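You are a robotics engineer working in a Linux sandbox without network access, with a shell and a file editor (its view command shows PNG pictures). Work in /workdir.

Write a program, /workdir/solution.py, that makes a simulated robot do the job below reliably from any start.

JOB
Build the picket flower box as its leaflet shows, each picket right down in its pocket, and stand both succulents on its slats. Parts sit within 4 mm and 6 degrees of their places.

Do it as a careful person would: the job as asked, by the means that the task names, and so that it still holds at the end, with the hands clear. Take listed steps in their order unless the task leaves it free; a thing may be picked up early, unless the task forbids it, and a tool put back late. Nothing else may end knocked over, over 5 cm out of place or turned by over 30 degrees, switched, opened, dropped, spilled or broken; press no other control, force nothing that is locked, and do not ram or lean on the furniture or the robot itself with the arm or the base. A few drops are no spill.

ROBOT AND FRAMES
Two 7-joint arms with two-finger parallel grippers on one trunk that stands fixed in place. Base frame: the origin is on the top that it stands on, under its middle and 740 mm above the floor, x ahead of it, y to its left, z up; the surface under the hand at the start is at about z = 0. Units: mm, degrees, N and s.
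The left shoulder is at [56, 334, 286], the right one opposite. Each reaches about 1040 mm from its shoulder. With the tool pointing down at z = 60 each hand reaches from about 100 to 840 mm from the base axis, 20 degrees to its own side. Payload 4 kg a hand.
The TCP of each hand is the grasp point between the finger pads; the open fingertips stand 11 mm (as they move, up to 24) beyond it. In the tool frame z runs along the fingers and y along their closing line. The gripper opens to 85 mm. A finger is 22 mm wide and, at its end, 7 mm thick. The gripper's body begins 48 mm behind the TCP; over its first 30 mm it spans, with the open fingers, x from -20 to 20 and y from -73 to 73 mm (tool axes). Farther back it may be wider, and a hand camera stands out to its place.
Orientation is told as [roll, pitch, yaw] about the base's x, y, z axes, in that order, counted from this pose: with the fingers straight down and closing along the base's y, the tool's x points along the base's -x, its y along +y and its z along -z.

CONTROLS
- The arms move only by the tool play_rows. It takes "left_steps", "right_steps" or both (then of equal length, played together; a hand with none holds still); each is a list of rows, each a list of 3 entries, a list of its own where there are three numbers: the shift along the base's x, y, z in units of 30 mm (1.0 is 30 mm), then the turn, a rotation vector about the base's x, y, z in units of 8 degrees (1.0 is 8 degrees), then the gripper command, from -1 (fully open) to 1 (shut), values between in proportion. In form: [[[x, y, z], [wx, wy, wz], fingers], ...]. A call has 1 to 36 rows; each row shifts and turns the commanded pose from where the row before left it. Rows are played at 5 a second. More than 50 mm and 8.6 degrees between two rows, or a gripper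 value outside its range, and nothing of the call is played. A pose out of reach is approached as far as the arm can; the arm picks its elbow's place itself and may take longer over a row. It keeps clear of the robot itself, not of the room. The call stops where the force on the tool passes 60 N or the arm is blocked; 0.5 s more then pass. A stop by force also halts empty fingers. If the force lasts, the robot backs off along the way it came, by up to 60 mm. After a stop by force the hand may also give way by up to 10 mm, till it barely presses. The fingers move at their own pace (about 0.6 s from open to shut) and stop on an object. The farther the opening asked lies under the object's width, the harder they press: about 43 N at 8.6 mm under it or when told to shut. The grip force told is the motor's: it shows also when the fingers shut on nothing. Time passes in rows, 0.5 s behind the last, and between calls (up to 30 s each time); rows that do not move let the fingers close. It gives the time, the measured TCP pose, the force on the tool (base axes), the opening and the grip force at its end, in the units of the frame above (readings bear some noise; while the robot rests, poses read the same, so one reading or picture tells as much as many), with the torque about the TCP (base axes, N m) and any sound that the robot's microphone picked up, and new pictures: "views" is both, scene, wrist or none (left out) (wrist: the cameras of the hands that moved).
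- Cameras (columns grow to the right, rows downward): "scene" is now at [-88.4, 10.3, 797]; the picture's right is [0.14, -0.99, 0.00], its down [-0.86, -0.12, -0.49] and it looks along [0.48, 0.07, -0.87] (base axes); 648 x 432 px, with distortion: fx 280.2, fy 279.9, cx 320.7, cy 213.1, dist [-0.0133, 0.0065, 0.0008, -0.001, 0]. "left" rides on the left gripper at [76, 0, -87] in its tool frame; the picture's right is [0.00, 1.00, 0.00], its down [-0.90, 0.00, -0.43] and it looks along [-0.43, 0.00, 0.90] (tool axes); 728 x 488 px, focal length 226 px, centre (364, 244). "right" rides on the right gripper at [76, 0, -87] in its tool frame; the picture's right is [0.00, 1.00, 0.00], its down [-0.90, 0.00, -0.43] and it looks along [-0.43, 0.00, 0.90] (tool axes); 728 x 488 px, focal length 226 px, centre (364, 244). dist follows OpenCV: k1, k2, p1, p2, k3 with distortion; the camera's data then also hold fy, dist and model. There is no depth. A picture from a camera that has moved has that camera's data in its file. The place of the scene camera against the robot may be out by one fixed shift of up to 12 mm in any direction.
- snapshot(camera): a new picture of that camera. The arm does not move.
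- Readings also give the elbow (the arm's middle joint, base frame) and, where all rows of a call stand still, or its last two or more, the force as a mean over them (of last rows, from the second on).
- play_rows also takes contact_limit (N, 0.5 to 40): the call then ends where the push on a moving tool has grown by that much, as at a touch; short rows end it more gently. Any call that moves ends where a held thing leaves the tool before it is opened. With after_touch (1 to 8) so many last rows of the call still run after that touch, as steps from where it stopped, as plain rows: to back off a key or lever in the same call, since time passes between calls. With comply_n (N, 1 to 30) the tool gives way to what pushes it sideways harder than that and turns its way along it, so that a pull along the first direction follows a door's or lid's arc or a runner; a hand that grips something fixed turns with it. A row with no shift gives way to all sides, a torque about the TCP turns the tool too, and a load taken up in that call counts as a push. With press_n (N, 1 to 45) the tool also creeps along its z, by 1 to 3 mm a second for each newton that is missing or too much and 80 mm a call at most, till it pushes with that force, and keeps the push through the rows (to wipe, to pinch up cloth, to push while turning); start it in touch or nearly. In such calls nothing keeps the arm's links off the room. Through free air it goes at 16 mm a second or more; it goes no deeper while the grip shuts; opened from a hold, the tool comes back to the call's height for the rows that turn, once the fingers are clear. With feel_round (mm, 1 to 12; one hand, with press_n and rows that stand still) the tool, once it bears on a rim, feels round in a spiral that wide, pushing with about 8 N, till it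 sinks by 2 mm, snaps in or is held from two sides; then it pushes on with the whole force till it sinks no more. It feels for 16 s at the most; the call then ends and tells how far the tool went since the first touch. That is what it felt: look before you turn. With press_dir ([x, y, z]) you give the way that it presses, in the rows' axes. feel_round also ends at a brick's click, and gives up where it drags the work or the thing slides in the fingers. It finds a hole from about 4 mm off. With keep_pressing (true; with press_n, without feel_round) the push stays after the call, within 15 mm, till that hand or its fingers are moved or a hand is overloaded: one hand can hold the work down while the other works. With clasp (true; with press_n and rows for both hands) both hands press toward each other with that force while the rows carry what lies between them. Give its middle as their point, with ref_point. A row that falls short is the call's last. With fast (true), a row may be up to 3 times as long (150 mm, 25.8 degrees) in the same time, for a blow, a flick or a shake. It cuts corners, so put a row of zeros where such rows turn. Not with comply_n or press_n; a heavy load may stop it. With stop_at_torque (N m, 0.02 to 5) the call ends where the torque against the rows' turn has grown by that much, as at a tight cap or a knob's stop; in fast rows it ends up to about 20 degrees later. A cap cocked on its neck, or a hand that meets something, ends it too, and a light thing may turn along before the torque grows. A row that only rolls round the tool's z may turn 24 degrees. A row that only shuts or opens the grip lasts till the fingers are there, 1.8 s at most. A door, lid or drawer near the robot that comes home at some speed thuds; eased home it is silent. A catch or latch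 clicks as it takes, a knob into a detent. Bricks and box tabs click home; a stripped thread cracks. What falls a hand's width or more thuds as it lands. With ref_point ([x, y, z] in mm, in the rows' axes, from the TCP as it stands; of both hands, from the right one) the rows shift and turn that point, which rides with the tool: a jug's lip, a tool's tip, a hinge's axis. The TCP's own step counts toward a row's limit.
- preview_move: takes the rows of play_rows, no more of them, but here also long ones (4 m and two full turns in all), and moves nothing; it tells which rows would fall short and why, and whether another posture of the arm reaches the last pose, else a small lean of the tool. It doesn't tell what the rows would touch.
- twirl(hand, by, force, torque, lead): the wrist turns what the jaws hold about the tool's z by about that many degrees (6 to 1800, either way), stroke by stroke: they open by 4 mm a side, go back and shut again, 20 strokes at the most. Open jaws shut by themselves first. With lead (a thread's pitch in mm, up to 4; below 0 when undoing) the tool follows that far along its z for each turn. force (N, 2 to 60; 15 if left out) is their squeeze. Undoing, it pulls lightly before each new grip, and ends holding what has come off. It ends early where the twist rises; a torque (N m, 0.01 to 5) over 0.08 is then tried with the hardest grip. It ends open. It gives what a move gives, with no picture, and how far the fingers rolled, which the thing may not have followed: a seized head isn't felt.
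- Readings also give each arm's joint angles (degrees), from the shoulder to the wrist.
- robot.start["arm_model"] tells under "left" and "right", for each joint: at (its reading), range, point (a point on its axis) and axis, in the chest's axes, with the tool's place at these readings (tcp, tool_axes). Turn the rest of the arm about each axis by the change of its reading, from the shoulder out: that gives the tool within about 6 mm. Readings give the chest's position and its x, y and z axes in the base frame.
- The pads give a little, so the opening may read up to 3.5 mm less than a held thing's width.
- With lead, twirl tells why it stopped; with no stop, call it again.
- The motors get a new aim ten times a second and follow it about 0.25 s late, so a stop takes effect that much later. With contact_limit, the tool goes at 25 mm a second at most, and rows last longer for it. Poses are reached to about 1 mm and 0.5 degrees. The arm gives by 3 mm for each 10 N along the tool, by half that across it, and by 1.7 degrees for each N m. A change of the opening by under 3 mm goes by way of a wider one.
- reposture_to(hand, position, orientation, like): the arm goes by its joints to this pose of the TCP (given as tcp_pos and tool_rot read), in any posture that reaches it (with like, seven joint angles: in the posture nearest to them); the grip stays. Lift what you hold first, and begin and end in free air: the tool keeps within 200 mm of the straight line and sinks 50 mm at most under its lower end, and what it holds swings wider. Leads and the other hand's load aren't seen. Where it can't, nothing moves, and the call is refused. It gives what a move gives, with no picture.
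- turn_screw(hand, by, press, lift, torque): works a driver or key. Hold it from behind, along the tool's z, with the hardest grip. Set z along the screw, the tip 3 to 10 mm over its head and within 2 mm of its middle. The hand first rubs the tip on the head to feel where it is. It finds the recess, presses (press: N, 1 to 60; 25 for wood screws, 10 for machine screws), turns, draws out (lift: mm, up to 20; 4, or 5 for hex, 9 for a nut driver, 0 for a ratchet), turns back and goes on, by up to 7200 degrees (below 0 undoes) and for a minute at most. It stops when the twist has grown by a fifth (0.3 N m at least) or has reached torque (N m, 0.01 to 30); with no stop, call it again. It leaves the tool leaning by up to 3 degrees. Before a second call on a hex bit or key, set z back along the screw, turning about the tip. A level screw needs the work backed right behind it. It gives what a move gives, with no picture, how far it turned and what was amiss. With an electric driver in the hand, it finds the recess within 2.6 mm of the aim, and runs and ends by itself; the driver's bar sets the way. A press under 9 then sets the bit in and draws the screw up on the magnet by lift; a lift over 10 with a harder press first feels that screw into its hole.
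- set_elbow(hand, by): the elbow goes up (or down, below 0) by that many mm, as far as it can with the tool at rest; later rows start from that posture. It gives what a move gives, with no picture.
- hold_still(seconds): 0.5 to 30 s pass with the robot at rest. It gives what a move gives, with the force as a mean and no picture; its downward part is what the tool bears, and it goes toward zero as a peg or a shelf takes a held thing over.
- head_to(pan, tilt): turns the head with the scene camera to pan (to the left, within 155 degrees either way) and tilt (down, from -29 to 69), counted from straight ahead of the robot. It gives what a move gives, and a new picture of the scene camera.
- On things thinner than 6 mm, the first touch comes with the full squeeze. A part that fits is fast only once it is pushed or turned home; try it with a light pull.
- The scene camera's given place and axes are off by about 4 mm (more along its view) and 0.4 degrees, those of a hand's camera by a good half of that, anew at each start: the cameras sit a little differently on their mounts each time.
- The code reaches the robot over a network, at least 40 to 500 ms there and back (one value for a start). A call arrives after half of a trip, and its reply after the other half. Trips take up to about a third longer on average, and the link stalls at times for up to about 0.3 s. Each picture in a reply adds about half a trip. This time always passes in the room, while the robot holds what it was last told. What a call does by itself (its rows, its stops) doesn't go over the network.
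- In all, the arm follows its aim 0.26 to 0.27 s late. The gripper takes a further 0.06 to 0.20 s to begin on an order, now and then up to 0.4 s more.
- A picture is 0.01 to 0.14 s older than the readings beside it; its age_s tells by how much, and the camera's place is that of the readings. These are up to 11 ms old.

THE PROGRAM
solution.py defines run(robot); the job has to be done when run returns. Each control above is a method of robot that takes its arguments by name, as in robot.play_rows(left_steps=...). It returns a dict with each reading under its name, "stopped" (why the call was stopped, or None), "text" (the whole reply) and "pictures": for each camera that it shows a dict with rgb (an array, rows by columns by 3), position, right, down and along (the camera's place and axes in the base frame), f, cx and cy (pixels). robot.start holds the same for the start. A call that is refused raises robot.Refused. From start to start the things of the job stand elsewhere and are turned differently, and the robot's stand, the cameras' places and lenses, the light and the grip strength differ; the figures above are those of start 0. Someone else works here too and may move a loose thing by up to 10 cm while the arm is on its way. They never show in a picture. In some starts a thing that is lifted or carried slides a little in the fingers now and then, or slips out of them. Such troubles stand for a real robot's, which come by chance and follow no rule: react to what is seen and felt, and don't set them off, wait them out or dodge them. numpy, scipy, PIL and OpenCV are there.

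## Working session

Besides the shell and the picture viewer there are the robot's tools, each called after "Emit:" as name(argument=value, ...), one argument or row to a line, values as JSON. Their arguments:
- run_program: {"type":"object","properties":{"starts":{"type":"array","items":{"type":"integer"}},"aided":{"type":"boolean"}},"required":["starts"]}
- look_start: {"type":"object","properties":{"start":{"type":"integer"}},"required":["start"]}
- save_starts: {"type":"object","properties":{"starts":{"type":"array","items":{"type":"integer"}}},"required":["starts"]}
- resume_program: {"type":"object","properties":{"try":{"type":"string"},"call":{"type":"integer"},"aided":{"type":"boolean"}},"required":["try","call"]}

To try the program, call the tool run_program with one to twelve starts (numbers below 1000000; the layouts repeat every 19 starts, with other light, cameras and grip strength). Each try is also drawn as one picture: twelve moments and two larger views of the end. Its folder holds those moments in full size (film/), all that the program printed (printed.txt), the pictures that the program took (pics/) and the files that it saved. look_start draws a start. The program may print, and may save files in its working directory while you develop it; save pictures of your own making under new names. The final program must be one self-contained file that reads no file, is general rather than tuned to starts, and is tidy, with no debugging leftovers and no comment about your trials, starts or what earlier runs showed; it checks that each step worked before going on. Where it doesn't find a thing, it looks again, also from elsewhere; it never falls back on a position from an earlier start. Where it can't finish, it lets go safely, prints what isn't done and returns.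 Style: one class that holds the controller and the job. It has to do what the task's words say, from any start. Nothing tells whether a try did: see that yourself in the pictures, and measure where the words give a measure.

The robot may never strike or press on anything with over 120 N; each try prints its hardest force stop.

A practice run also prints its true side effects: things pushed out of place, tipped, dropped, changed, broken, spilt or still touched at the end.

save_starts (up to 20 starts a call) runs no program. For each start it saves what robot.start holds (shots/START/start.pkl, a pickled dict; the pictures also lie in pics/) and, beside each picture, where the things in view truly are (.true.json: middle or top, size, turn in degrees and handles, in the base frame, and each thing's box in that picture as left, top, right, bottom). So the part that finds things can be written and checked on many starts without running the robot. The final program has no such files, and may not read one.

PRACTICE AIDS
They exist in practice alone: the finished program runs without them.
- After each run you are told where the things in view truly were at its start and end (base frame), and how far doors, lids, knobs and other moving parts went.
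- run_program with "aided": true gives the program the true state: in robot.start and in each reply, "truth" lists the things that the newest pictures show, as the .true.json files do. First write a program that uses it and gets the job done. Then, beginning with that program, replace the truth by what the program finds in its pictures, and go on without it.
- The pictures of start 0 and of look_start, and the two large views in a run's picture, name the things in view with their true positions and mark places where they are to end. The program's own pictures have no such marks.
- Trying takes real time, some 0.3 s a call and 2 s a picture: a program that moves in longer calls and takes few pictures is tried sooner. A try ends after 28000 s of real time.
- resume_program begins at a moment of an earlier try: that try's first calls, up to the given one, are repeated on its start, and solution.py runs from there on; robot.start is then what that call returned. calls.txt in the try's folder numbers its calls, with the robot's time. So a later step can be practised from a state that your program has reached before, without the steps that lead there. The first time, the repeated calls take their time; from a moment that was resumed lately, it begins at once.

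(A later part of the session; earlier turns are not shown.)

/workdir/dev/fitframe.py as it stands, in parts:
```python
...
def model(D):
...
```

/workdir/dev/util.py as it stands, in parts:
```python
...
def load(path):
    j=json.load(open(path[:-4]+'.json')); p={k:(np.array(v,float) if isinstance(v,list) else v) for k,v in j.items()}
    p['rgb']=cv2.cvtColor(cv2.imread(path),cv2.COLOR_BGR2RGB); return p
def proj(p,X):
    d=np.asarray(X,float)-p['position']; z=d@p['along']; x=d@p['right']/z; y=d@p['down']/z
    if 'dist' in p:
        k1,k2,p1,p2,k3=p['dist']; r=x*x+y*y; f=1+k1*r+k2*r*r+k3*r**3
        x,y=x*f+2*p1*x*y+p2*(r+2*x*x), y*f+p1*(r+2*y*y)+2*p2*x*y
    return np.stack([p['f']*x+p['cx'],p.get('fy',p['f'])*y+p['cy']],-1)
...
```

```bash
cd /workdir; grep -h "probe" runs/005_start[05]/printed.txt | cut -c1-130; grep -h "aim" runs/005_start5/printed.txt | cut -c1-160 | head -14; grep -h "down" runs/005_start5/printed.txt; sed -n '/^slat/,/probe/p' runs/005_start3/printed.txt | head -12 | cut -c1-250
```

```text
   probe [0. 0.] [ 0.8  1.  -0.1] [0.4, 0.1, 1.1] [0.02, -0.01, 0.01] True
   probe [0.00226892 1.29999604] [ 0.3  1.4 -2.5] [-0.3, -1.0, 4.1] [0.34, 0.01, 0.08] False
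   probe [-0.00226892 -1.29999604] [-0.7 -1.1 -2.2] [0.4, 1.1, 0.6] [0.11, -0.02, 0.04] True
   probe [-0.  0.] [-0.7  0.8 -3.8] [0.0, -0.2, -0.3] [0.02, -0.01, 0.0] False
   probe [-0.  0.] [-0.2  0.4 -4.5] [0.0, -0.1, -0.3] [0.03, 0.04, -0.02] False
   probe [ 0. -0.] [ 0.3 -0.7 -5.8] [-0.3, -0.3, -0.6] [-0.01, 0.02, -0.03] False
   probe [ 0. -0.] [-0.2 -0.7 -3.8] [0.5, 0.3, 0.1] [0.0, 0.0, 0.0] False
   probe [-0. -0.] [-1.   0.4 -3.3] [-0.2, -0.6, -0.1] [0.05, 0.01, -0.03] False
   probe [-0.  0.] [ 0.5 -0.4 -4.3] [0.0, -0.5, -0.4] [0.06, 0.04, -0.01] False
   probe [0. 0.] [-0.3  0.4 -3.4] [-0.8, 0.1, 0.0] [0.02, -0.01, 0.01] False
   probe [0. 0.] [ 0.6  0.1 -4.9] [-0.9, -0.4, -0.3] [-0.01, 0.0, -0.03] False
   probe [ 0. -0.] [-0.4  0.1 -4.1] [0.2, 0.5, 0.1] [0.0, -0.02, 0.0] False
   probe [0. 0.] [-0.2  0.7 -4.7] [0.0, -0.5, -0.4] [0.0, 0.01, -0.02] False
   probe [0. 0.] [ 0.9 -0.5 -2.9] [0.0, -0.2, 3.1] [0.3, -0.04, 0.02] False
   probe [-0.  0.] [ 0.5 -0.9 -4.8] [-0.7, 0.3, -1.1] [-0.02, 0.0, -0.02] False
   probe [-0.  0.] [-0.6  0.  -4.3] [1.6, -0.4, -0.3] [-0.03, 0.0, -0.01] False
   probe [-0. -0.] [-0.6 -0.2  1.3] [-0.4, 0.0, -1.2] [0.03, -0.03, 0.05] False
   probe [-0.00767934 -1.09996649] [-0.8 -1.2 -4.1] [1.0, 1.1, -0.3] [0.17, -0.1, 0.01] False
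   probe [-0. -0.] [ 0.7 -0.5 -4.3] [0.6, 0.3, 0.3] [-0.09, 0.02, 0.0] False
   probe [-0. -0.] [ 0.5 -0.1 -3.9] [0.2, 0.9, -0.5] [-0.02, 0.03, 0.01] False
   probe [-0.  0.] [ 0.4 -0.5 -3.3] [-0.3, 0.1, -0.3] [-0.02, 0.01, 0.01] False
   probe [0. 0.] [-0.2 -0.2 -3.7] [-0.2, 0.4, -1.0] [0.03, 0.02, -0.01] False
   probe [ 0. -0.] [-0.  -0.2 -3.7] [-0.7, -0.6, -0.1] [-0.01, 0.0, 0.0] False
   probe [0. 0.] [ 0.2  0.2 -3.6] [-0.3, -1.1, -0.5] [-0.04, -0.05, 0.02] False
   probe [ 0. -0.] [ 0.7  0.4 -3.6] [0.1, 0.4, -0.5] [-0.01, 0.0, -0.03] False
   probe [0. 0.] [-0.5 -0.2 -3.7] [-0.2, -0.1, 0.1] [0.01, -0.01, 0.03] False
   aim [[0.2, -1.3, -6.5], [0.2, 0.9, -1.3], [-0.1, -0.0, 0.0]]
   aim [[-1.3, 0.7, -6.1], [0.6, -1.1, -0.6], [-0.5, -0.4, -0.1], [0.7, -0.1, 0.2], [0.6, -0.1, 0.1]]
   aim [[-1.0, -0.6, -0.4], [-0.1, 0.7, -0.9]]
   aim [[-2.2, -3.1, -15.6], [0.4, 0.7, -0.0], [0.4, 0.1, -0.0], [0.3, -0.0, 0.2]]
   aim [[-0.3, 1.2, -0.3], [-0.5, 0.1, -0.4]]
   aim [[0.1, 0.7, -15.9], [-0.5, 0.1, -1.1], [-0.5, -0.0, -0.0], [-0.5, -0.0, -0.1], [-0.5, -0.0, -0.1]]
   aim [[0.5, -0.9, -1.3], [-0.5, -1.1, 0.2], [-0.2, 0.3, -0.9]]
   aim [[0.7, -0.2, -0.3]]
   aim [[1.3, 1.1, -16.5], [-0.3, -0.1, -0.0]]
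   aim [[-1.1, -1.4, 0.5], [-0.2, -0.4, 0.2]]
   aim [[-1.3, 0.2, -18.4], [1.6, 0.4, 0.1], [0.2, 0.2, 0.2]]
   aim [[-0.4, 0.3, -0.1]]
   aim [[-0.0, -2.1, -17.9], [-0.4, 1.0, 0.6], [-0.5, 0.9, 0.1], [-0.7, -0.4, -1.0], [0.8, -0.3, 0.1]]
   aim [[-0.3, 0.6, 0.7]]
   down [ 0.8 -0.3  4.2] [0.1, -0.8, 1.9]
   down [ 0.2 -0.9 -0. ] [0.0, -0.1, 0.7]
   down [-0.4  0.1 -0.1] [1.3, -0.3, 0.8]
   down [-0.7 -1.4 25.5] [0.9, 3.0, 1.3]
   down [ 0.7 -0.1  0.3] [-0.4, 0.2, 0.4]
   down [-0.   0.4  0.1] [0.8, 0.3, 0.5]
   down [ 0.8 -0.9  0. ] [0.5, -0.5, 0.4]
   down [-0.3 -0.6  0.2] [-0.8, -0.2, 0.3]
   down [-0.4 -0.7  0. ] [-0.1, -0.6, 0.7]
   down [-0.4  0.3 -0.1] [-0.1, 0.2, 0.8]
   down [ 0.7  0.6 -0.1] [-0.5, 0.0, -0.8]
   down [-0.1  0.2 -0.1] [0.2, -0.8, 0.4]
slat
left to [281. 345. 270.] -> [282.6, 344.0, 270.4] [-0.2, -0.2, -179.9] F [-0.5, -0.7, -0.5] gap 50.6 elbow [-1.9, 401.7, 696.5] q [43.9, -13.4, 38.0, 122.7, 9.1, 68.4, -10.2] t 49.3
   far 49.3 tcp [282.6, 344.0, 270.4] gap 50.6 ([280.0, 345.0, 19.0], 0.0, 0)
left to [281. 345.  80.] -> [279.6, 346.7, 80.6] [-0.2, 0.1, -179.8] F [0.5, -0.2, 0.0] gap 40.5 elbow [182.3, 353.8, 691.2] q [-7.7, 16.9, -4.0, 144.8, 4.3, 18.3, -0.4] t 52.0
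   near 52.0 tcp [279.6, 346.7, 80.6] gap 40.5 ([280.0, 345.0, 19.0], 0.0, 0)
   !! 59.0 ['the left upper arm leant on something, up to 64 N', 'hardest press of base, trunk or arm so far: 63 N', 'stops so far: 1', 'stopped in row 6 (left hand): the arm was blocked (upper arm on something outside); the commanded pose is now the
   !! 60.2 ['hardest press of base, trunk or arm so far: 63 N', 'stops so far: 1']
   grasped 60.2 tcp [286.7, 347.2, 46.1] gap 28.0 ([280.0, 347.0, 19.0], 0.0, 0)
   !! 63.1 ['hardest press of base, trunk or arm so far: 63 N', 'stops so far: 1']
   !! 70.9 ['hardest press of base, trunk or arm so far: 63 N', 'stops so far: 1']
left to [288.   0. 270.] -> [287.7, -0.9, 269.3] [-0.6, 0.5, -89.9] F [-0.7, -0.1, -1.1] gap 28.0 elbow [421.9, 266.7, 493.8] q [11.8, 61.4, -109.5, 94.1, 58.2, 105.2, 154.7] t 70.9
   !! 73.3 ['hardest press of base, trunk or arm so far: 63 N', 'stops so far: 1']
```

```bash
cd /workdir; sed -n '/^pot/,$p' runs/005_start5/printed.txt | sed 's/^LOST.*/LOST/' | cut -c1-220 | head -12; cat >> dev/util.py <<'EOF'
def loadlog(path):
    L=pickle.load(open(path,'rb'))
    for l in L:
        if 'pic' in l and l['pic']['rgb'].ndim<3: l['pic']['rgb']=cv2.imdecode(l['pic']['rgb'],1)
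    return L
def sheet(ims,cols,path,s=1):
    ims=[cv2.resize(i,None,fx=s,fy=s,interpolation=cv2.INTER_CUBIC) for i in ims]
    H=max(i.shape[0] for i in ims);W=max(i.shape[1] for i in ims)
    ims=[np.pad(i,((0,H-i.shape[0]),(0,W-i.shape[1]),(0,0))) for i in ims]
    while len(ims)%cols: ims.append(ims[0]*0)
    cv2.imwrite(path,np.vstack([np.hstack(ims[i:i+cols]) for i in range(0,len(ims),cols)])[...,::-1])
EOF
python3 -c "
import sys; sys.path.insert(0,'dev')
from util import *
L=loadlog('runs/005_start5/log.pkl')
a=[l for l in L if l['tag'].startswith('pot') or l['tag']=='lost']
for l in a: print(l['tag'],l['st']['clock'],[(t['centre'],t['yaw'],t['tilt']) for t in l['truth'] if 'succ' in t['name']])
sheet([l['pic']['rgb'][0:420,130:600] for l in a if l['cam']!='scene'],4,'/tmp/a.png')
"
```

```text
pot
right to [ 300. -390.  300.] -> [299.1, -391.8, 300.4] [-0.4, 0.0, -179.9] F [0.7, -0.4, -0.4] gap 85.4 elbow [4.4, -317.1, 703.6] q [-18.4, -7.2, -2.7, 114.4, -0.8, 72.8, 16.0] t 530.2
right to [ 258. -334.  270.] -> [257.7, -333.0, 269.3] [0.1, -0.2, -90.1] F [-0.1, 0.2, -0.1] gap 85.4 elbow [-34.4, -330.6, 696.0] q [-3.6, -13.0, -2.0, 124.8, -0.3, 68.0, 91.7] t 534.4
   near 536.6 tcp [258.1, -333.4, 130.3] gap 85.4 ([258.0, -334.0, 48.0], -155.0, 0)
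   !! 539.1 ['right hand out of reach, approached as far as the arm can: row 4 (row 4: joint 4 at its end (1 is at the shoulder); short by 6.0 mm and 0.0 degrees)']
   grasped 541.2 tcp [259.3, -334.1, 106.7] gap 0.0 ([258.0, -334.0, 47.0], -155.0, 0)
   !! 543.0 ['stopped in row 3 (right hand): the held thing left the tool; the commanded pose is now the measured one']
right to [315. -10. 280.] -> [314.4, -10.2, 280.6] [0.0, -0.2, -179.8] F [0.5, -0.4, 0.8] gap 0.0 elbow [159.1, -263.2, 690.2] q [37.0, 16.6, -18.7, 92.9, 5.4, 71.5, -56.6] t 546.6
   hover 549.3 tcp [317.4, -10.5, 151.9] gap 0.0 ([393.0, -324.0, 48.0], 178.0, 0)
LOST
pot
right to [ 300. -390.  300.] -> [301.3, -391.5, 299.7] [-0.1, -0.3, 179.9] F [-1.0, 0.5, 0.6] gap 85.3 elbow [9.6, -337.1, 702.8] q [2.7, -7.3, 15.0, 114.6, 2.0, 72.9, 11.5] t 555.8
pot_far 530.2 [([258.0, -334.0, 48.0], -155.0, 0), ([393.0, -324.0, 48.0], 178.0, 0)]
pot_near 536.6 [([258.0, -334.0, 48.0], -155.0, 0), ([393.0, -324.0, 48.0], 178.0, 0)]
pot_grasped 541.2 [([258.0, -334.0, 47.0], -155.0, 0), ([393.0, -324.0, 48.0], 178.0, 0)]
pot_hover 549.3 [([258.0, -334.0, 48.0], -155.0, 0), ([393.0, -324.0, 48.0], 178.0, 0)]
lost 549.3 [([258.0, -334.0, 48.0], -155.0, 0), ([393.0, -324.0, 48.0], 178.0, 0)]
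pot_far 555.8 [([258.0, -334.0, 48.0], -155.0, 0), ([393.0, -324.0, 48.0], 178.0, 0)]
pot_near 562.2 [([319.0, -388.0, 48.0], -155.0, 0), ([393.0, -324.0, 48.0], 178.0, 0)]
pot_near 568.9 [([319.0, -388.0, 48.0], -155.0, 0), ([393.0, -324.0, 48.0], 178.0, 0)]
pot_grasped 574.5 [([319.0, -388.0, 48.0], -155.0, 0), ([393.0, -324.0, 48.0], 178.0, 0)]
pot_hover 584.5 [([317.0, -90.0, 131.0], 115.0, 0), ([393.0, -324.0, 48.0], 178.0, 0)]
pot_placed 592.5 [([316.0, -84.0, 116.0], 115.0, 0), ([393.0, -324.0, 48.0], 178.0, 0)]
```

View /tmp/a.png

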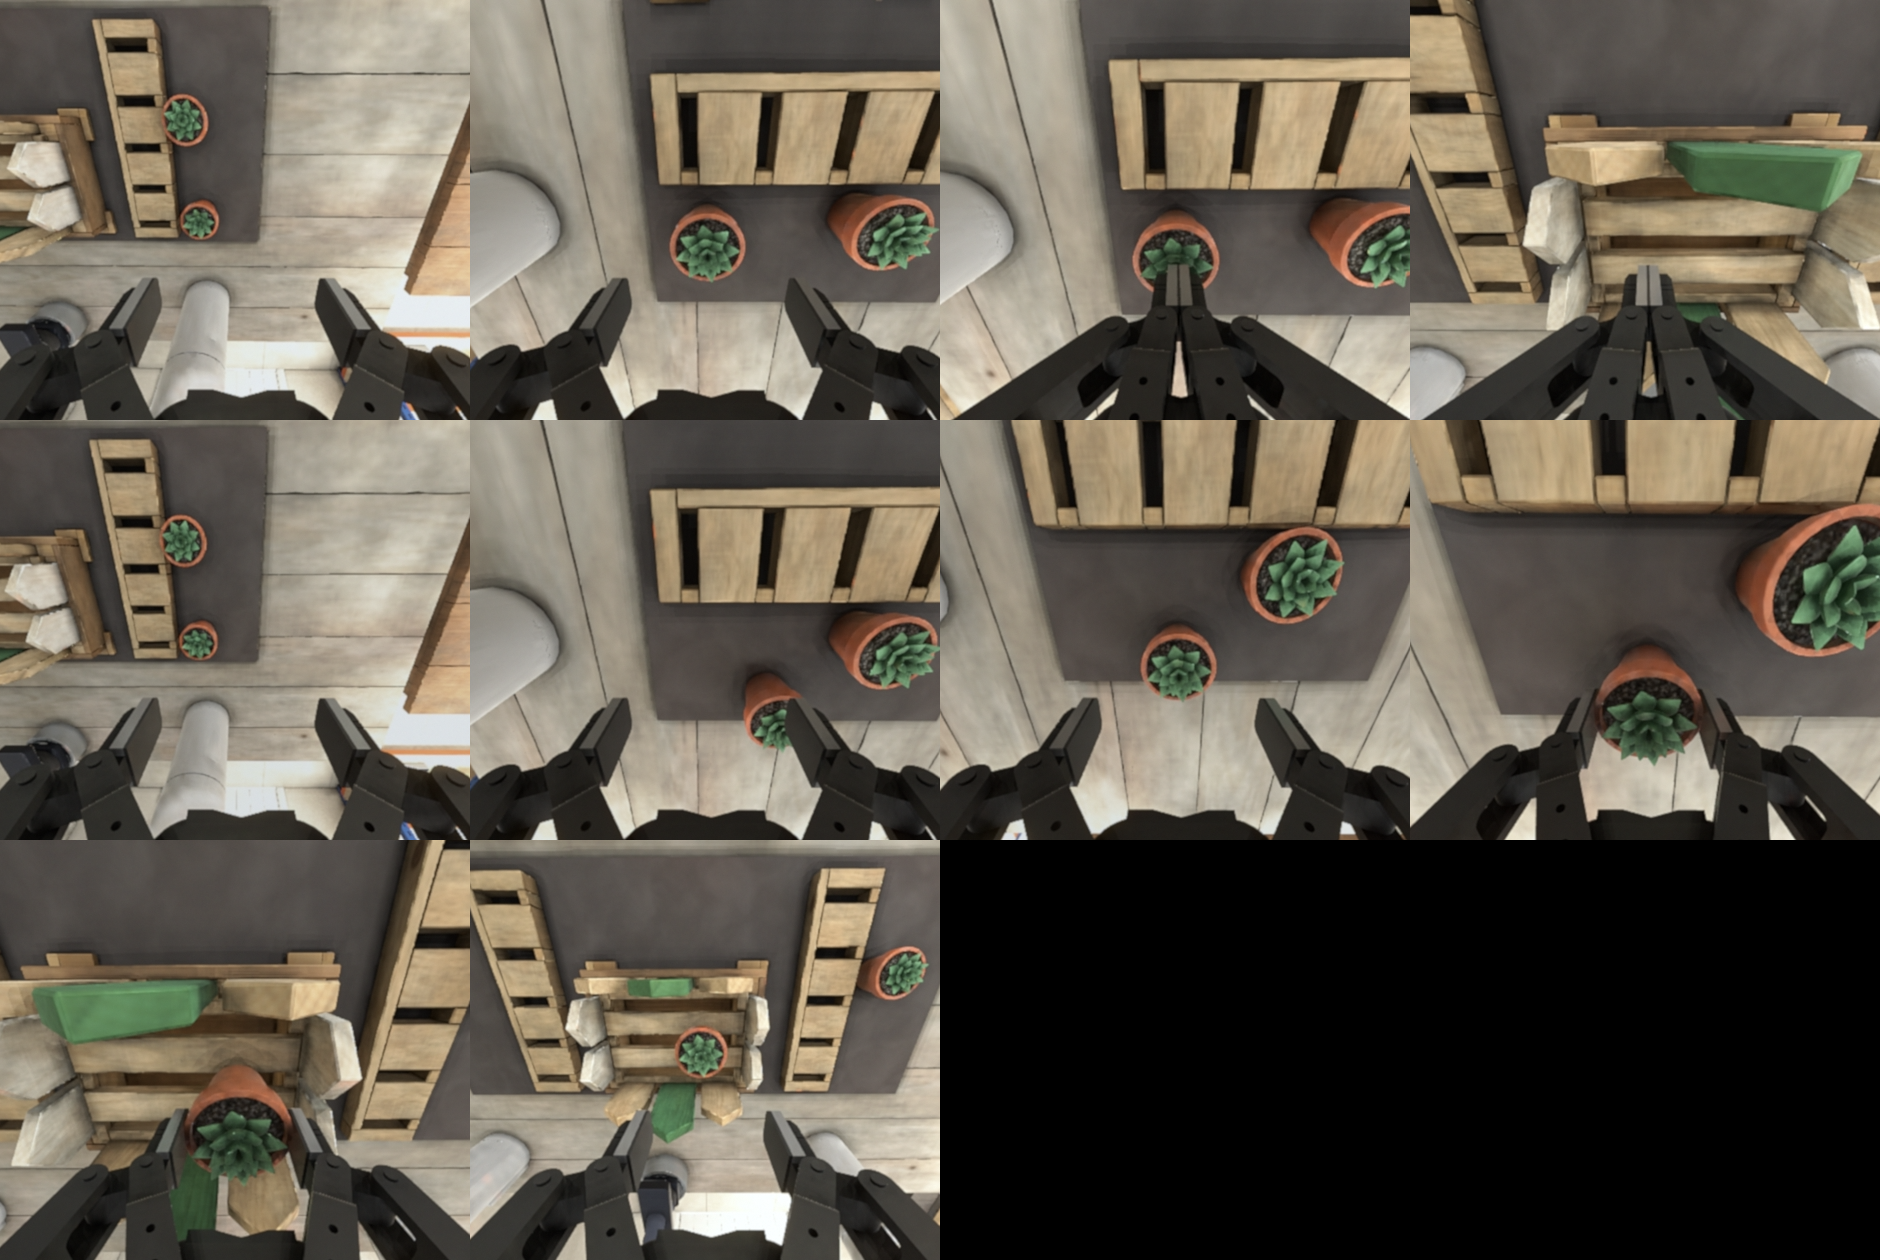

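```bash
mkdir -p /workdir/src; cd /workdir; cat > src/a_geometry.py <<'EOF'
"""Builds the picket flower box and stands the two succulents on its slats.

Every part has a solid model. Its pose is found by matching the model's edges to the pictures;
grips and routes are chosen by testing them against the same models and the arms' joint ranges.
Lengths are in mm and angles in degrees; a pose is a 4 x 4 matrix in the base frame.
"""
import functools
import itertools

import cv2
import numpy as np
from scipy.ndimage import gaussian_filter1d
from scipy.spatial import ConvexHull
from scipy.spatial.transform import Rotation

UP = np.array([0.0, 0.0, 1.0])


# ---------------------------------------------------------------- poses and solids

def spin(axis, degrees):
    """Pose that turns about the x, y or z axis."""
    c, s = np.cos(np.radians(degrees)), np.sin(np.radians(degrees))
    i, j = {"x": (1, 2), "y": (2, 0), "z": (0, 1)}[axis]
    pose = np.eye(4)
    pose[i, i], pose[i, j], pose[j, i], pose[j, j] = c, -s, s, c
    return pose


def shift(x=0.0, y=0.0, z=0.0):
    pose = np.eye(4)
    pose[:3, 3] = x, y, z
    return pose


def nudge(change):
    """Pose from a shift and a rotation vector, six numbers in all."""
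    pose = shift(*change[:3])
    pose[:3, :3] = cv2.Rodrigues(np.radians(np.asarray(change[3:], float)))[0]
    return pose


def inv(pose):
    back = np.eye(4)
    back[:3, :3] = pose[:3, :3].T
    back[:3, 3] = -pose[:3, :3].T @ pose[:3, 3]
    return back


def moved(pose, points):
    return np.asarray(points) @ pose[:3, :3].T + pose[:3, 3]


def placed(pose, point):
    """The pose's orientation at another point."""
    out = pose.copy()
    out[:3, 3] = point
    return out


def turn_between(a, b):
    """Rotation vector, in base axes, that takes orientation a to b."""
    return Rotation.from_matrix(b[:3, :3] @ a[:3, :3].T).as_rotvec(degrees=True)


def lean(pose):
    """Angle of the pose's z axis from the vertical line."""
    return np.degrees(np.arccos(min(1.0, abs(pose[2, 2]))))


def heading(vector):
    return np.degrees(np.arctan2(vector[1], vector[0]))


def along(a, b, spacing):
    count = max(1, int(round(np.linalg.norm(np.subtract(b, a)) / spacing)))
    return np.add(a, np.outer((np.arange(count) + 0.5) / count, np.subtract(b, a)))


def solid(corners, spacing=3.0):
    """Convex body: its corners, its face planes, and points on its edges with the faces there."""
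    corners = np.array(corners, float)
    hull = ConvexHull(corners)
    _, first, face = np.unique(np.round(hull.equations, 4) + 0.0, axis=0, return_index=True,
                               return_inverse=True)
    planes, face = hull.equations[first], face.ravel()
    points, tangents, faces = [], [], []
    for i, neighbours in enumerate(hull.neighbors):
        for k, j in enumerate(neighbours):
            if face[i] < face[j]:
                a, b = corners[np.delete(hull.simplices[i], k)]
                points.append(along(a, b, spacing))
                tangents += [(b - a) / np.linalg.norm(b - a)] * len(points[-1])
                faces += [(face[i], face[j])] * len(points[-1])
    corners = corners[hull.vertices]
    return {"corners": corners, "planes": planes, "points": np.vstack(points),
            "tangents": np.array(tangents), "faces": np.array(faces),
            "low": corners.min(0), "high": corners.max(0)}


def block(xs, ys, zs, spacing=5.0):
    return solid(list(itertools.product(xs, ys, zs)), spacing)


def turned(profile, sides=12, spacing=8.0):
    """Convex body of revolution about z, from (radius, z) pairs."""
    angles = np.arange(sides) * 2 * np.pi / sides
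    return solid([(r * np.cos(a), r * np.sin(a), z) for r, z in profile for a in angles], spacing)


def posed(bodies, pose):
    out = []
    for body in bodies:
        corners, normals = moved(pose, body["corners"]), body["planes"][:, :3] @ pose[:3, :3].T
        out.append({"corners": corners, "points": moved(pose, body["points"]),
                    "planes": np.c_[normals, body["planes"][:, 3] - normals @ pose[:3, 3]],
                    "tangents": body["tangents"] @ pose[:3, :3].T, "faces": body["faces"],
                    "low": corners.min(0), "high": corners.max(0)})
    return out


def stacked(bodies):
    """Several solids in the form that the distance and sight tests take."""
    return {"planes": np.vstack([b["planes"] for b in bodies]).astype(np.float32),
            "starts": np.cumsum([0] + [len(b["planes"]) for b in bodies[:-1]]),
            "points": np.vstack([np.vstack([b["points"], b["corners"]]) for b in bodies]),
            "low": np.min([b["low"] for b in bodies], axis=0),
            "high": np.max([b["high"] for b in bodies], axis=0)}


def distances(points, stack):
    """Distance of each point from the nearest solid; below 0 inside one."""
    planes = stack["planes"]
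    signed = planes[:, :3] @ np.asarray(points, np.float32).T + planes[:, 3:]
    return np.maximum.reduceat(signed, stack["starts"]).min(0)


def gap_between(stack, pose, bodies, limit=20.0):
    """Clearance, up to limit, between stacked solids at a pose and a list of solids."""
    points = moved(pose, stack["points"])
    low, high, back, least = points.min(0) - limit, points.max(0) + limit, inv(pose), limit
    for body in bodies:
        if (body["low"] > high).any() or (body["high"] < low).any():
            continue
        near = points[((points > body["low"] - least) & (points < body["high"] + least)).all(1)]
        if len(near):
            least = min(least, (body["planes"][:, :3] @ near.T + body["planes"][:, 3:]).max(0).min())
        theirs = moved(back, np.vstack([body["points"], body["corners"]]))
        theirs = theirs[((theirs > stack["low"] - least) & (theirs < stack["high"] + least)).all(1)]
        if len(theirs):
            least = min(least, distances(theirs, stack).min())
    return float(least)


def hidden(eye, points, bodies, swell=-0.4):
    """Which points the solids, grown by swell, hide from the eye."""
    if not bodies or not len(points):
        return np.zeros(len(points), bool)
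    planes = np.vstack([b["planes"] for b in bodies]).astype(np.float32)
    starts = np.cumsum([0] + [len(b["planes"]) for b in bodies[:-1]])
    height = (planes[:, :3] @ eye + planes[:, 3] - swell).astype(np.float32)[:, None]
    rate = planes[:, :3] @ (points - eye).T.astype(np.float32)
    rate[np.abs(rate) < 1e-6] = 1e-6
    cross = -height / rate
    enter = np.maximum.reduceat(np.where(rate < 0, cross, 0), starts).clip(0)
    leave = np.minimum.reduceat(np.where(rate > 0, cross, 1), starts).clip(None, 1)
    return (enter < leave).any(0)


# ---------------------------------------------------------------- the robot's shape and reach

SIDE = {"left": 1, "right": -1}
OTHER = {"left": "right", "right": "left"}
DOWN = np.diag([-1.0, 1.0, -1.0, 1.0])
SHOULDER = {hand: np.array([60.0, 330.0 * side, 286.0]) for hand, side in SIDE.items()}
UPPER_ARM, FOREARM, WRIST_TO_TCP, LINK_RADIUS = 420.8, 314.4, 309.5, 48.0
FULL_OPENING = 85.0


def fingertip(opening):
    """How far the fingertips stand beyond the TCP."""
    return np.sqrt(57.5 ** 2 - (opening / 2 - 5.5) ** 2) - 33.0


def link(a, b, radius, half_width):
    ring = radius * np.array([(np.cos(t), np.sin(t)) for t in np.arange(8) * np.pi / 4])
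    return solid([(x, *point) for x in (-half_width, half_width)
                  for point in np.vstack([ring + a, ring + b])], 9.0)


@functools.lru_cache(maxsize=None)
def gripper(opening):
    """Solids of a gripper at an opening, in the tool frame; the camera's housing comes last."""
    half, tip = opening / 2, fingertip(opening)
    pivot = np.array([half + 7.5, tip - 44.5])
    knuckle = pivot + (18.0, -6.5)
    crank = np.array([56.0 + 0.1 * opening, -64.0 - 0.24 * opening])
    pad = [(x, half + y, tip - z) for x in (-11, 11) for y in (0, 7) for z in (0, 37.5)]
    back = [(x, half + y, tip - z) for x in (-7.5, 7.5)
            for y, z in ((7, 5), (11, 8), (13.5, 14), (14, 40), (7, 40))]
    finger = [solid(pad, 5.0), solid(back, 6.0), link(pivot, knuckle, 6.0, 13.0),
              link(pivot, (13.2, -77.5), 6.0, 19.5), link(knuckle, crank, 6.5, 14.0),
              link(crank, (30.6, -83.5), 7.0, 10.0)]
    palm = solid([(x, side * y, z) for x in (-16, 16) for side in (-1, 1)
                  for y, z in ((17, -48), (37, -78), (37, -100))], 8.0)
    return (finger + posed(finger, spin("z", 180))
            + [palm, turned([(39, -99), (41, -180)], spacing=15.0),
               block((30, 74), (-48, 48), (-172, -138), 12.0),
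               solid([(x, y, z) for y in (-13, 13) for x, z in
                      ((66, -92), (88, -81), (99, -103), (77, -114), (35, -126), (35, -113))], 8.0)])


@functools.lru_cache(maxsize=None)
def gripper_stack(opening):
    return stacked(gripper(opening))


def posture(hand, tool):
    """Joint angles, elbow and wrist of an arm that holds the tool pose with its elbow up."""
    wrist = tool[:3, 3] - WRIST_TO_TCP * tool[:3, 2]
    line = wrist - SHOULDER[hand]
    span = np.clip(np.linalg.norm(line), UPPER_ARM - FOREARM + 1, UPPER_ARM + FOREARM - 0.01)
    bend = np.degrees(np.arccos((span ** 2 - UPPER_ARM ** 2 - FOREARM ** 2) / (2 * UPPER_ARM * FOREARM)))
    lift = np.degrees(np.arctan2(np.hypot(*line[:2]), line[2])
                      - np.arccos((UPPER_ARM ** 2 + span ** 2 - FOREARM ** 2) / (2 * UPPER_ARM * span)))
    upper = spin("z", heading(line)) @ spin("y", lift)
    rest = inv(upper @ spin("y", bend)) @ tool
    roll = heading(rest[:3, 2])
    pitch = np.degrees(np.arccos(np.clip(rest[2, 2], -1, 1)))
    twist = heading((spin("y", -pitch) @ spin("z", -roll) @ rest)[:3, 0])
    side = SIDE[hand]
    joints = np.array([-side * heading(line), lift, 0.0, bend, side * roll, pitch, side * twist])
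    return joints, SHOULDER[hand] + UPPER_ARM * upper[:3, 2], wrist


def joint_room(joints):
    """Degrees left to the nearest bound of the ranges in which the arm moves calmly."""
    return min(140 - abs(joints[0]), 110 - joints[1], 140 - joints[3], joints[3] - 25,
               150 - abs(joints[4]), 110 - joints[5], joints[5] - 15, 160 - abs(joints[6]))


def arm_points(hand, tool, elbow):
    """Points on the middle line of an arm's links."""
    wrist = tool[:3, 3] - WRIST_TO_TCP * tool[:3, 2]
    return np.vstack([along(SHOULDER[hand], elbow, 50), [elbow], along(elbow, wrist, 40), [wrist],
                      along(wrist, tool[:3, 3] - 170 * tool[:3, 2], 35)])


def sweep(start, end, extra_turn=0.0, spacing=25.0, angle=7.5):
    """Poses on the straight way from start to end; extra_turn adds whole turns about the vertical."""
    change = Rotation.from_matrix(end[:3, :3] @ start[:3, :3].T).as_quat(canonical=True)
    yaw = 2 * np.degrees(np.arctan2(change[2], change[3])) + extra_turn
    swing = turn_between(start, spin("z", -yaw) @ end)
    way = end[:3, 3] - start[:3, 3]
    count = int(np.ceil(max(1, np.linalg.norm(way) / spacing, (abs(yaw) + np.linalg.norm(swing)) / angle)))
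    return [placed(spin("z", s * yaw) @ nudge(np.r_[0, 0, 0, s * swing]) @ start, start[:3, 3] + s * way)
            for s in np.arange(1, count + 1) / count]

EOF
cat > /tmp/t.py <<'EOF'
import sys; sys.path[:0]=['dev','src']
from util import *
from a_geometry import *
def toolof(st,h): 
    T=np.eye(4);T[:3,:3]=Rotation.from_euler('xyz',st[h+'_tool_rot'],degrees=True).as_matrix();T=T@DOWN;T[:3,3]=st[h+'_tcp_pos'];return T
np.set_printoptions(suppress=True,precision=1,linewidth=200)
L=loadlog('runs/005_start5/log.pkl')
for l in L[1:70:6]:
    h=l['cam']
    if h=='scene':continue
    q,e,w=posture(h,toolof(l['st'],h));print(h,q,e,np.array(l['st'][h+'_joint angles']),l['st'][h+'_elbow'])
# compare with the arm model for tilted poses
st=pickle.load(open('shots/0/start.pkl','rb'))
def fk(m,q):
    T=np.eye(4)
    for a,p,ax,v in zip(m['at'],m['point'],m['axis'],q):
        T=T@shift(*p)@nudge(np.r_[0,0,0,np.array(ax)*(v-a)])@shift(*-np.array(p))
    E=np.eye(4);E[:3,:3]=np.array(m['tool_axes']).T;E[:3,3]=m['tcp'];return shift(0,0,286)@T@E
for h in SIDE:
    for r in [(30,10,170),(-40,30,100),(0,-30,-120)]:
        T=shift(380,SIDE[h]*200,100)@spin('z',r[2])@spin('y',r[1])@spin('x',r[0])@DOWN
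        q=posture(h,T)[0];F=fk(st['arm_model'][h],q);print(h,q,F[:3,3]-T[:3,3],turn_between(F,T))
ims=[]
for l in [L[1],[x for x in L if x['tag']=='rack'][0],[x for x in L if x['tag']=='hover'][0],[x for x in L if x['tag']=='pot_hover'][-1]]:
    h=l['cam'];im=(255*(l['pic']['rgb']/255)**.6).astype(np.uint8);g=posed(gripper(round(l['st'][h+'_finger_gap']))[:-3],toolof(l['st'],h))
    for b in g:
        P=b['corners'];P=P[(P-l['pic']['position'])@l['pic']['along']>5]
        cv2.polylines(im,[cv2.convexHull(proj(l['pic'],P).astype(np.int32))],True,(0,255,0),1)
    ims.append(im[220:])
sheet(ims,2,'/tmp/a.png',1.3)
EOF
python3 /tmp/t.py
```

```text
right [ 49.9  20.2   0.  115.   -0.   45.  130.1] [ 153.4 -219.   681. ] [ 82.7  23.9  44.  116.1 -22.   48.5 -26.3] [88.5, -161.1, 668.2]
left [  7.3  28.7   0.  138.   -0.9  13.3 173.6] [260.4 304.4 655.1] [ 13.1  28.6   7.9 138.2 -16.7  14.   10.1] [256.6, 290.4, 654.7]
left [ 58.4  32.1   0.  103.2   0.   44.7  31.6] [177.3 139.5 642.4] [  65.4   32.1   10.5  103.5   -7.9   45.1 -141. ] [158.5, 130.6, 643.8]
right [10.4 20.1  0.  97.8  0.1 62.1 79.2] [ 202.4 -303.8  681.1] [ 153.8  -25.8  131.9   99.1   21.1   64.6 -118.7] [226.5, -395.0, 668.3]
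right [ 34.2  17.4   0.  105.2  -0.2  57.3  55.8] [ 164.4 -259.1  687.4] [ 164.9  -31.   111.7  106.7   31.8   64.5 -155.1] [269.4, -372.0, 649.9]
left [ 25.9  19.2   0.  105.2  -0.2  55.7  64.1] [184.2 269.7 683.5] [  35.8   19.2   13.3  105.5   -5.4   56.  -110.3] [177.8, 254.4, 681.9]
left [ 59.7  15.2   0.  108.6  -0.1  56.3  30.4] [115.6 234.8 692.1] [  59.6   15.2    0.1  108.6   -0.1   56.3 -149.4] [119.6, 237.3, 692.4]
left [ 43.5   4.7   0.  131.   -0.2  44.3  46.5] [ 85.1 306.2 705.4] [  42.9    4.7   -0.3  131.    -0.1   44.3 -133.2] [87.9, 309.6, 705.7]
right [ 38.7   7.9   0.  124.4  -0.2  47.8 141.3] [ 105.2 -293.7  702.8] [152.3 -29.1  93.3 126.1  34.9  57.6 -79.3] [241.2, -412.1, 658.0]
right [ -15.    -7.2    0.   114.5   -0.4   72.8 -164.8] [   9.2 -316.4  703.5] [-18.4  -7.2  -2.7 114.4  -0.8  72.8  16. ] [4.4, -317.1, 703.6]
right [ -1.    4.6   0.  143.6   0.4  32.2 -89.5] [  93.5 -330.6  705.5] [ 17.6   4.2  20.3 144.1  -2.3  32.3  94.4] [94.1, -326.7, 703.5]
left [  -5.8   27.5    0.   132.4  -61.4   36.5 -105.9] [ 0.4 -1.   0.1] [  11.   -93.3 -153.5]
left [ 24.8  60.6   0.  172.9 176.9 101.9  44.8] [-0.2 -0.5 -0.1] [ 125.9  -47.8 -119.4]
left [ -0.6  33.7   0.  114.9 -32.8  52.7 145.6] [ 0.2 -1.2  0.1] [ -45.   -77.9 -155.9]
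right [ 44.   35.8   0.  111.   29.6  57.2 101.8] [-1.1  0.8 -0.1] [-11.   93.3 153.5]
right [ 64.   37.7   0.  146.2  98.6  48.9 -53.2] [-1.   0.2  0.1] [-125.9   47.8  119.4]
right [  33.6   40.3    0.    99.    13.8   68.5 -161.9] [-0.9  1.1 -0. ] [ 45.   77.9 155.9]
```

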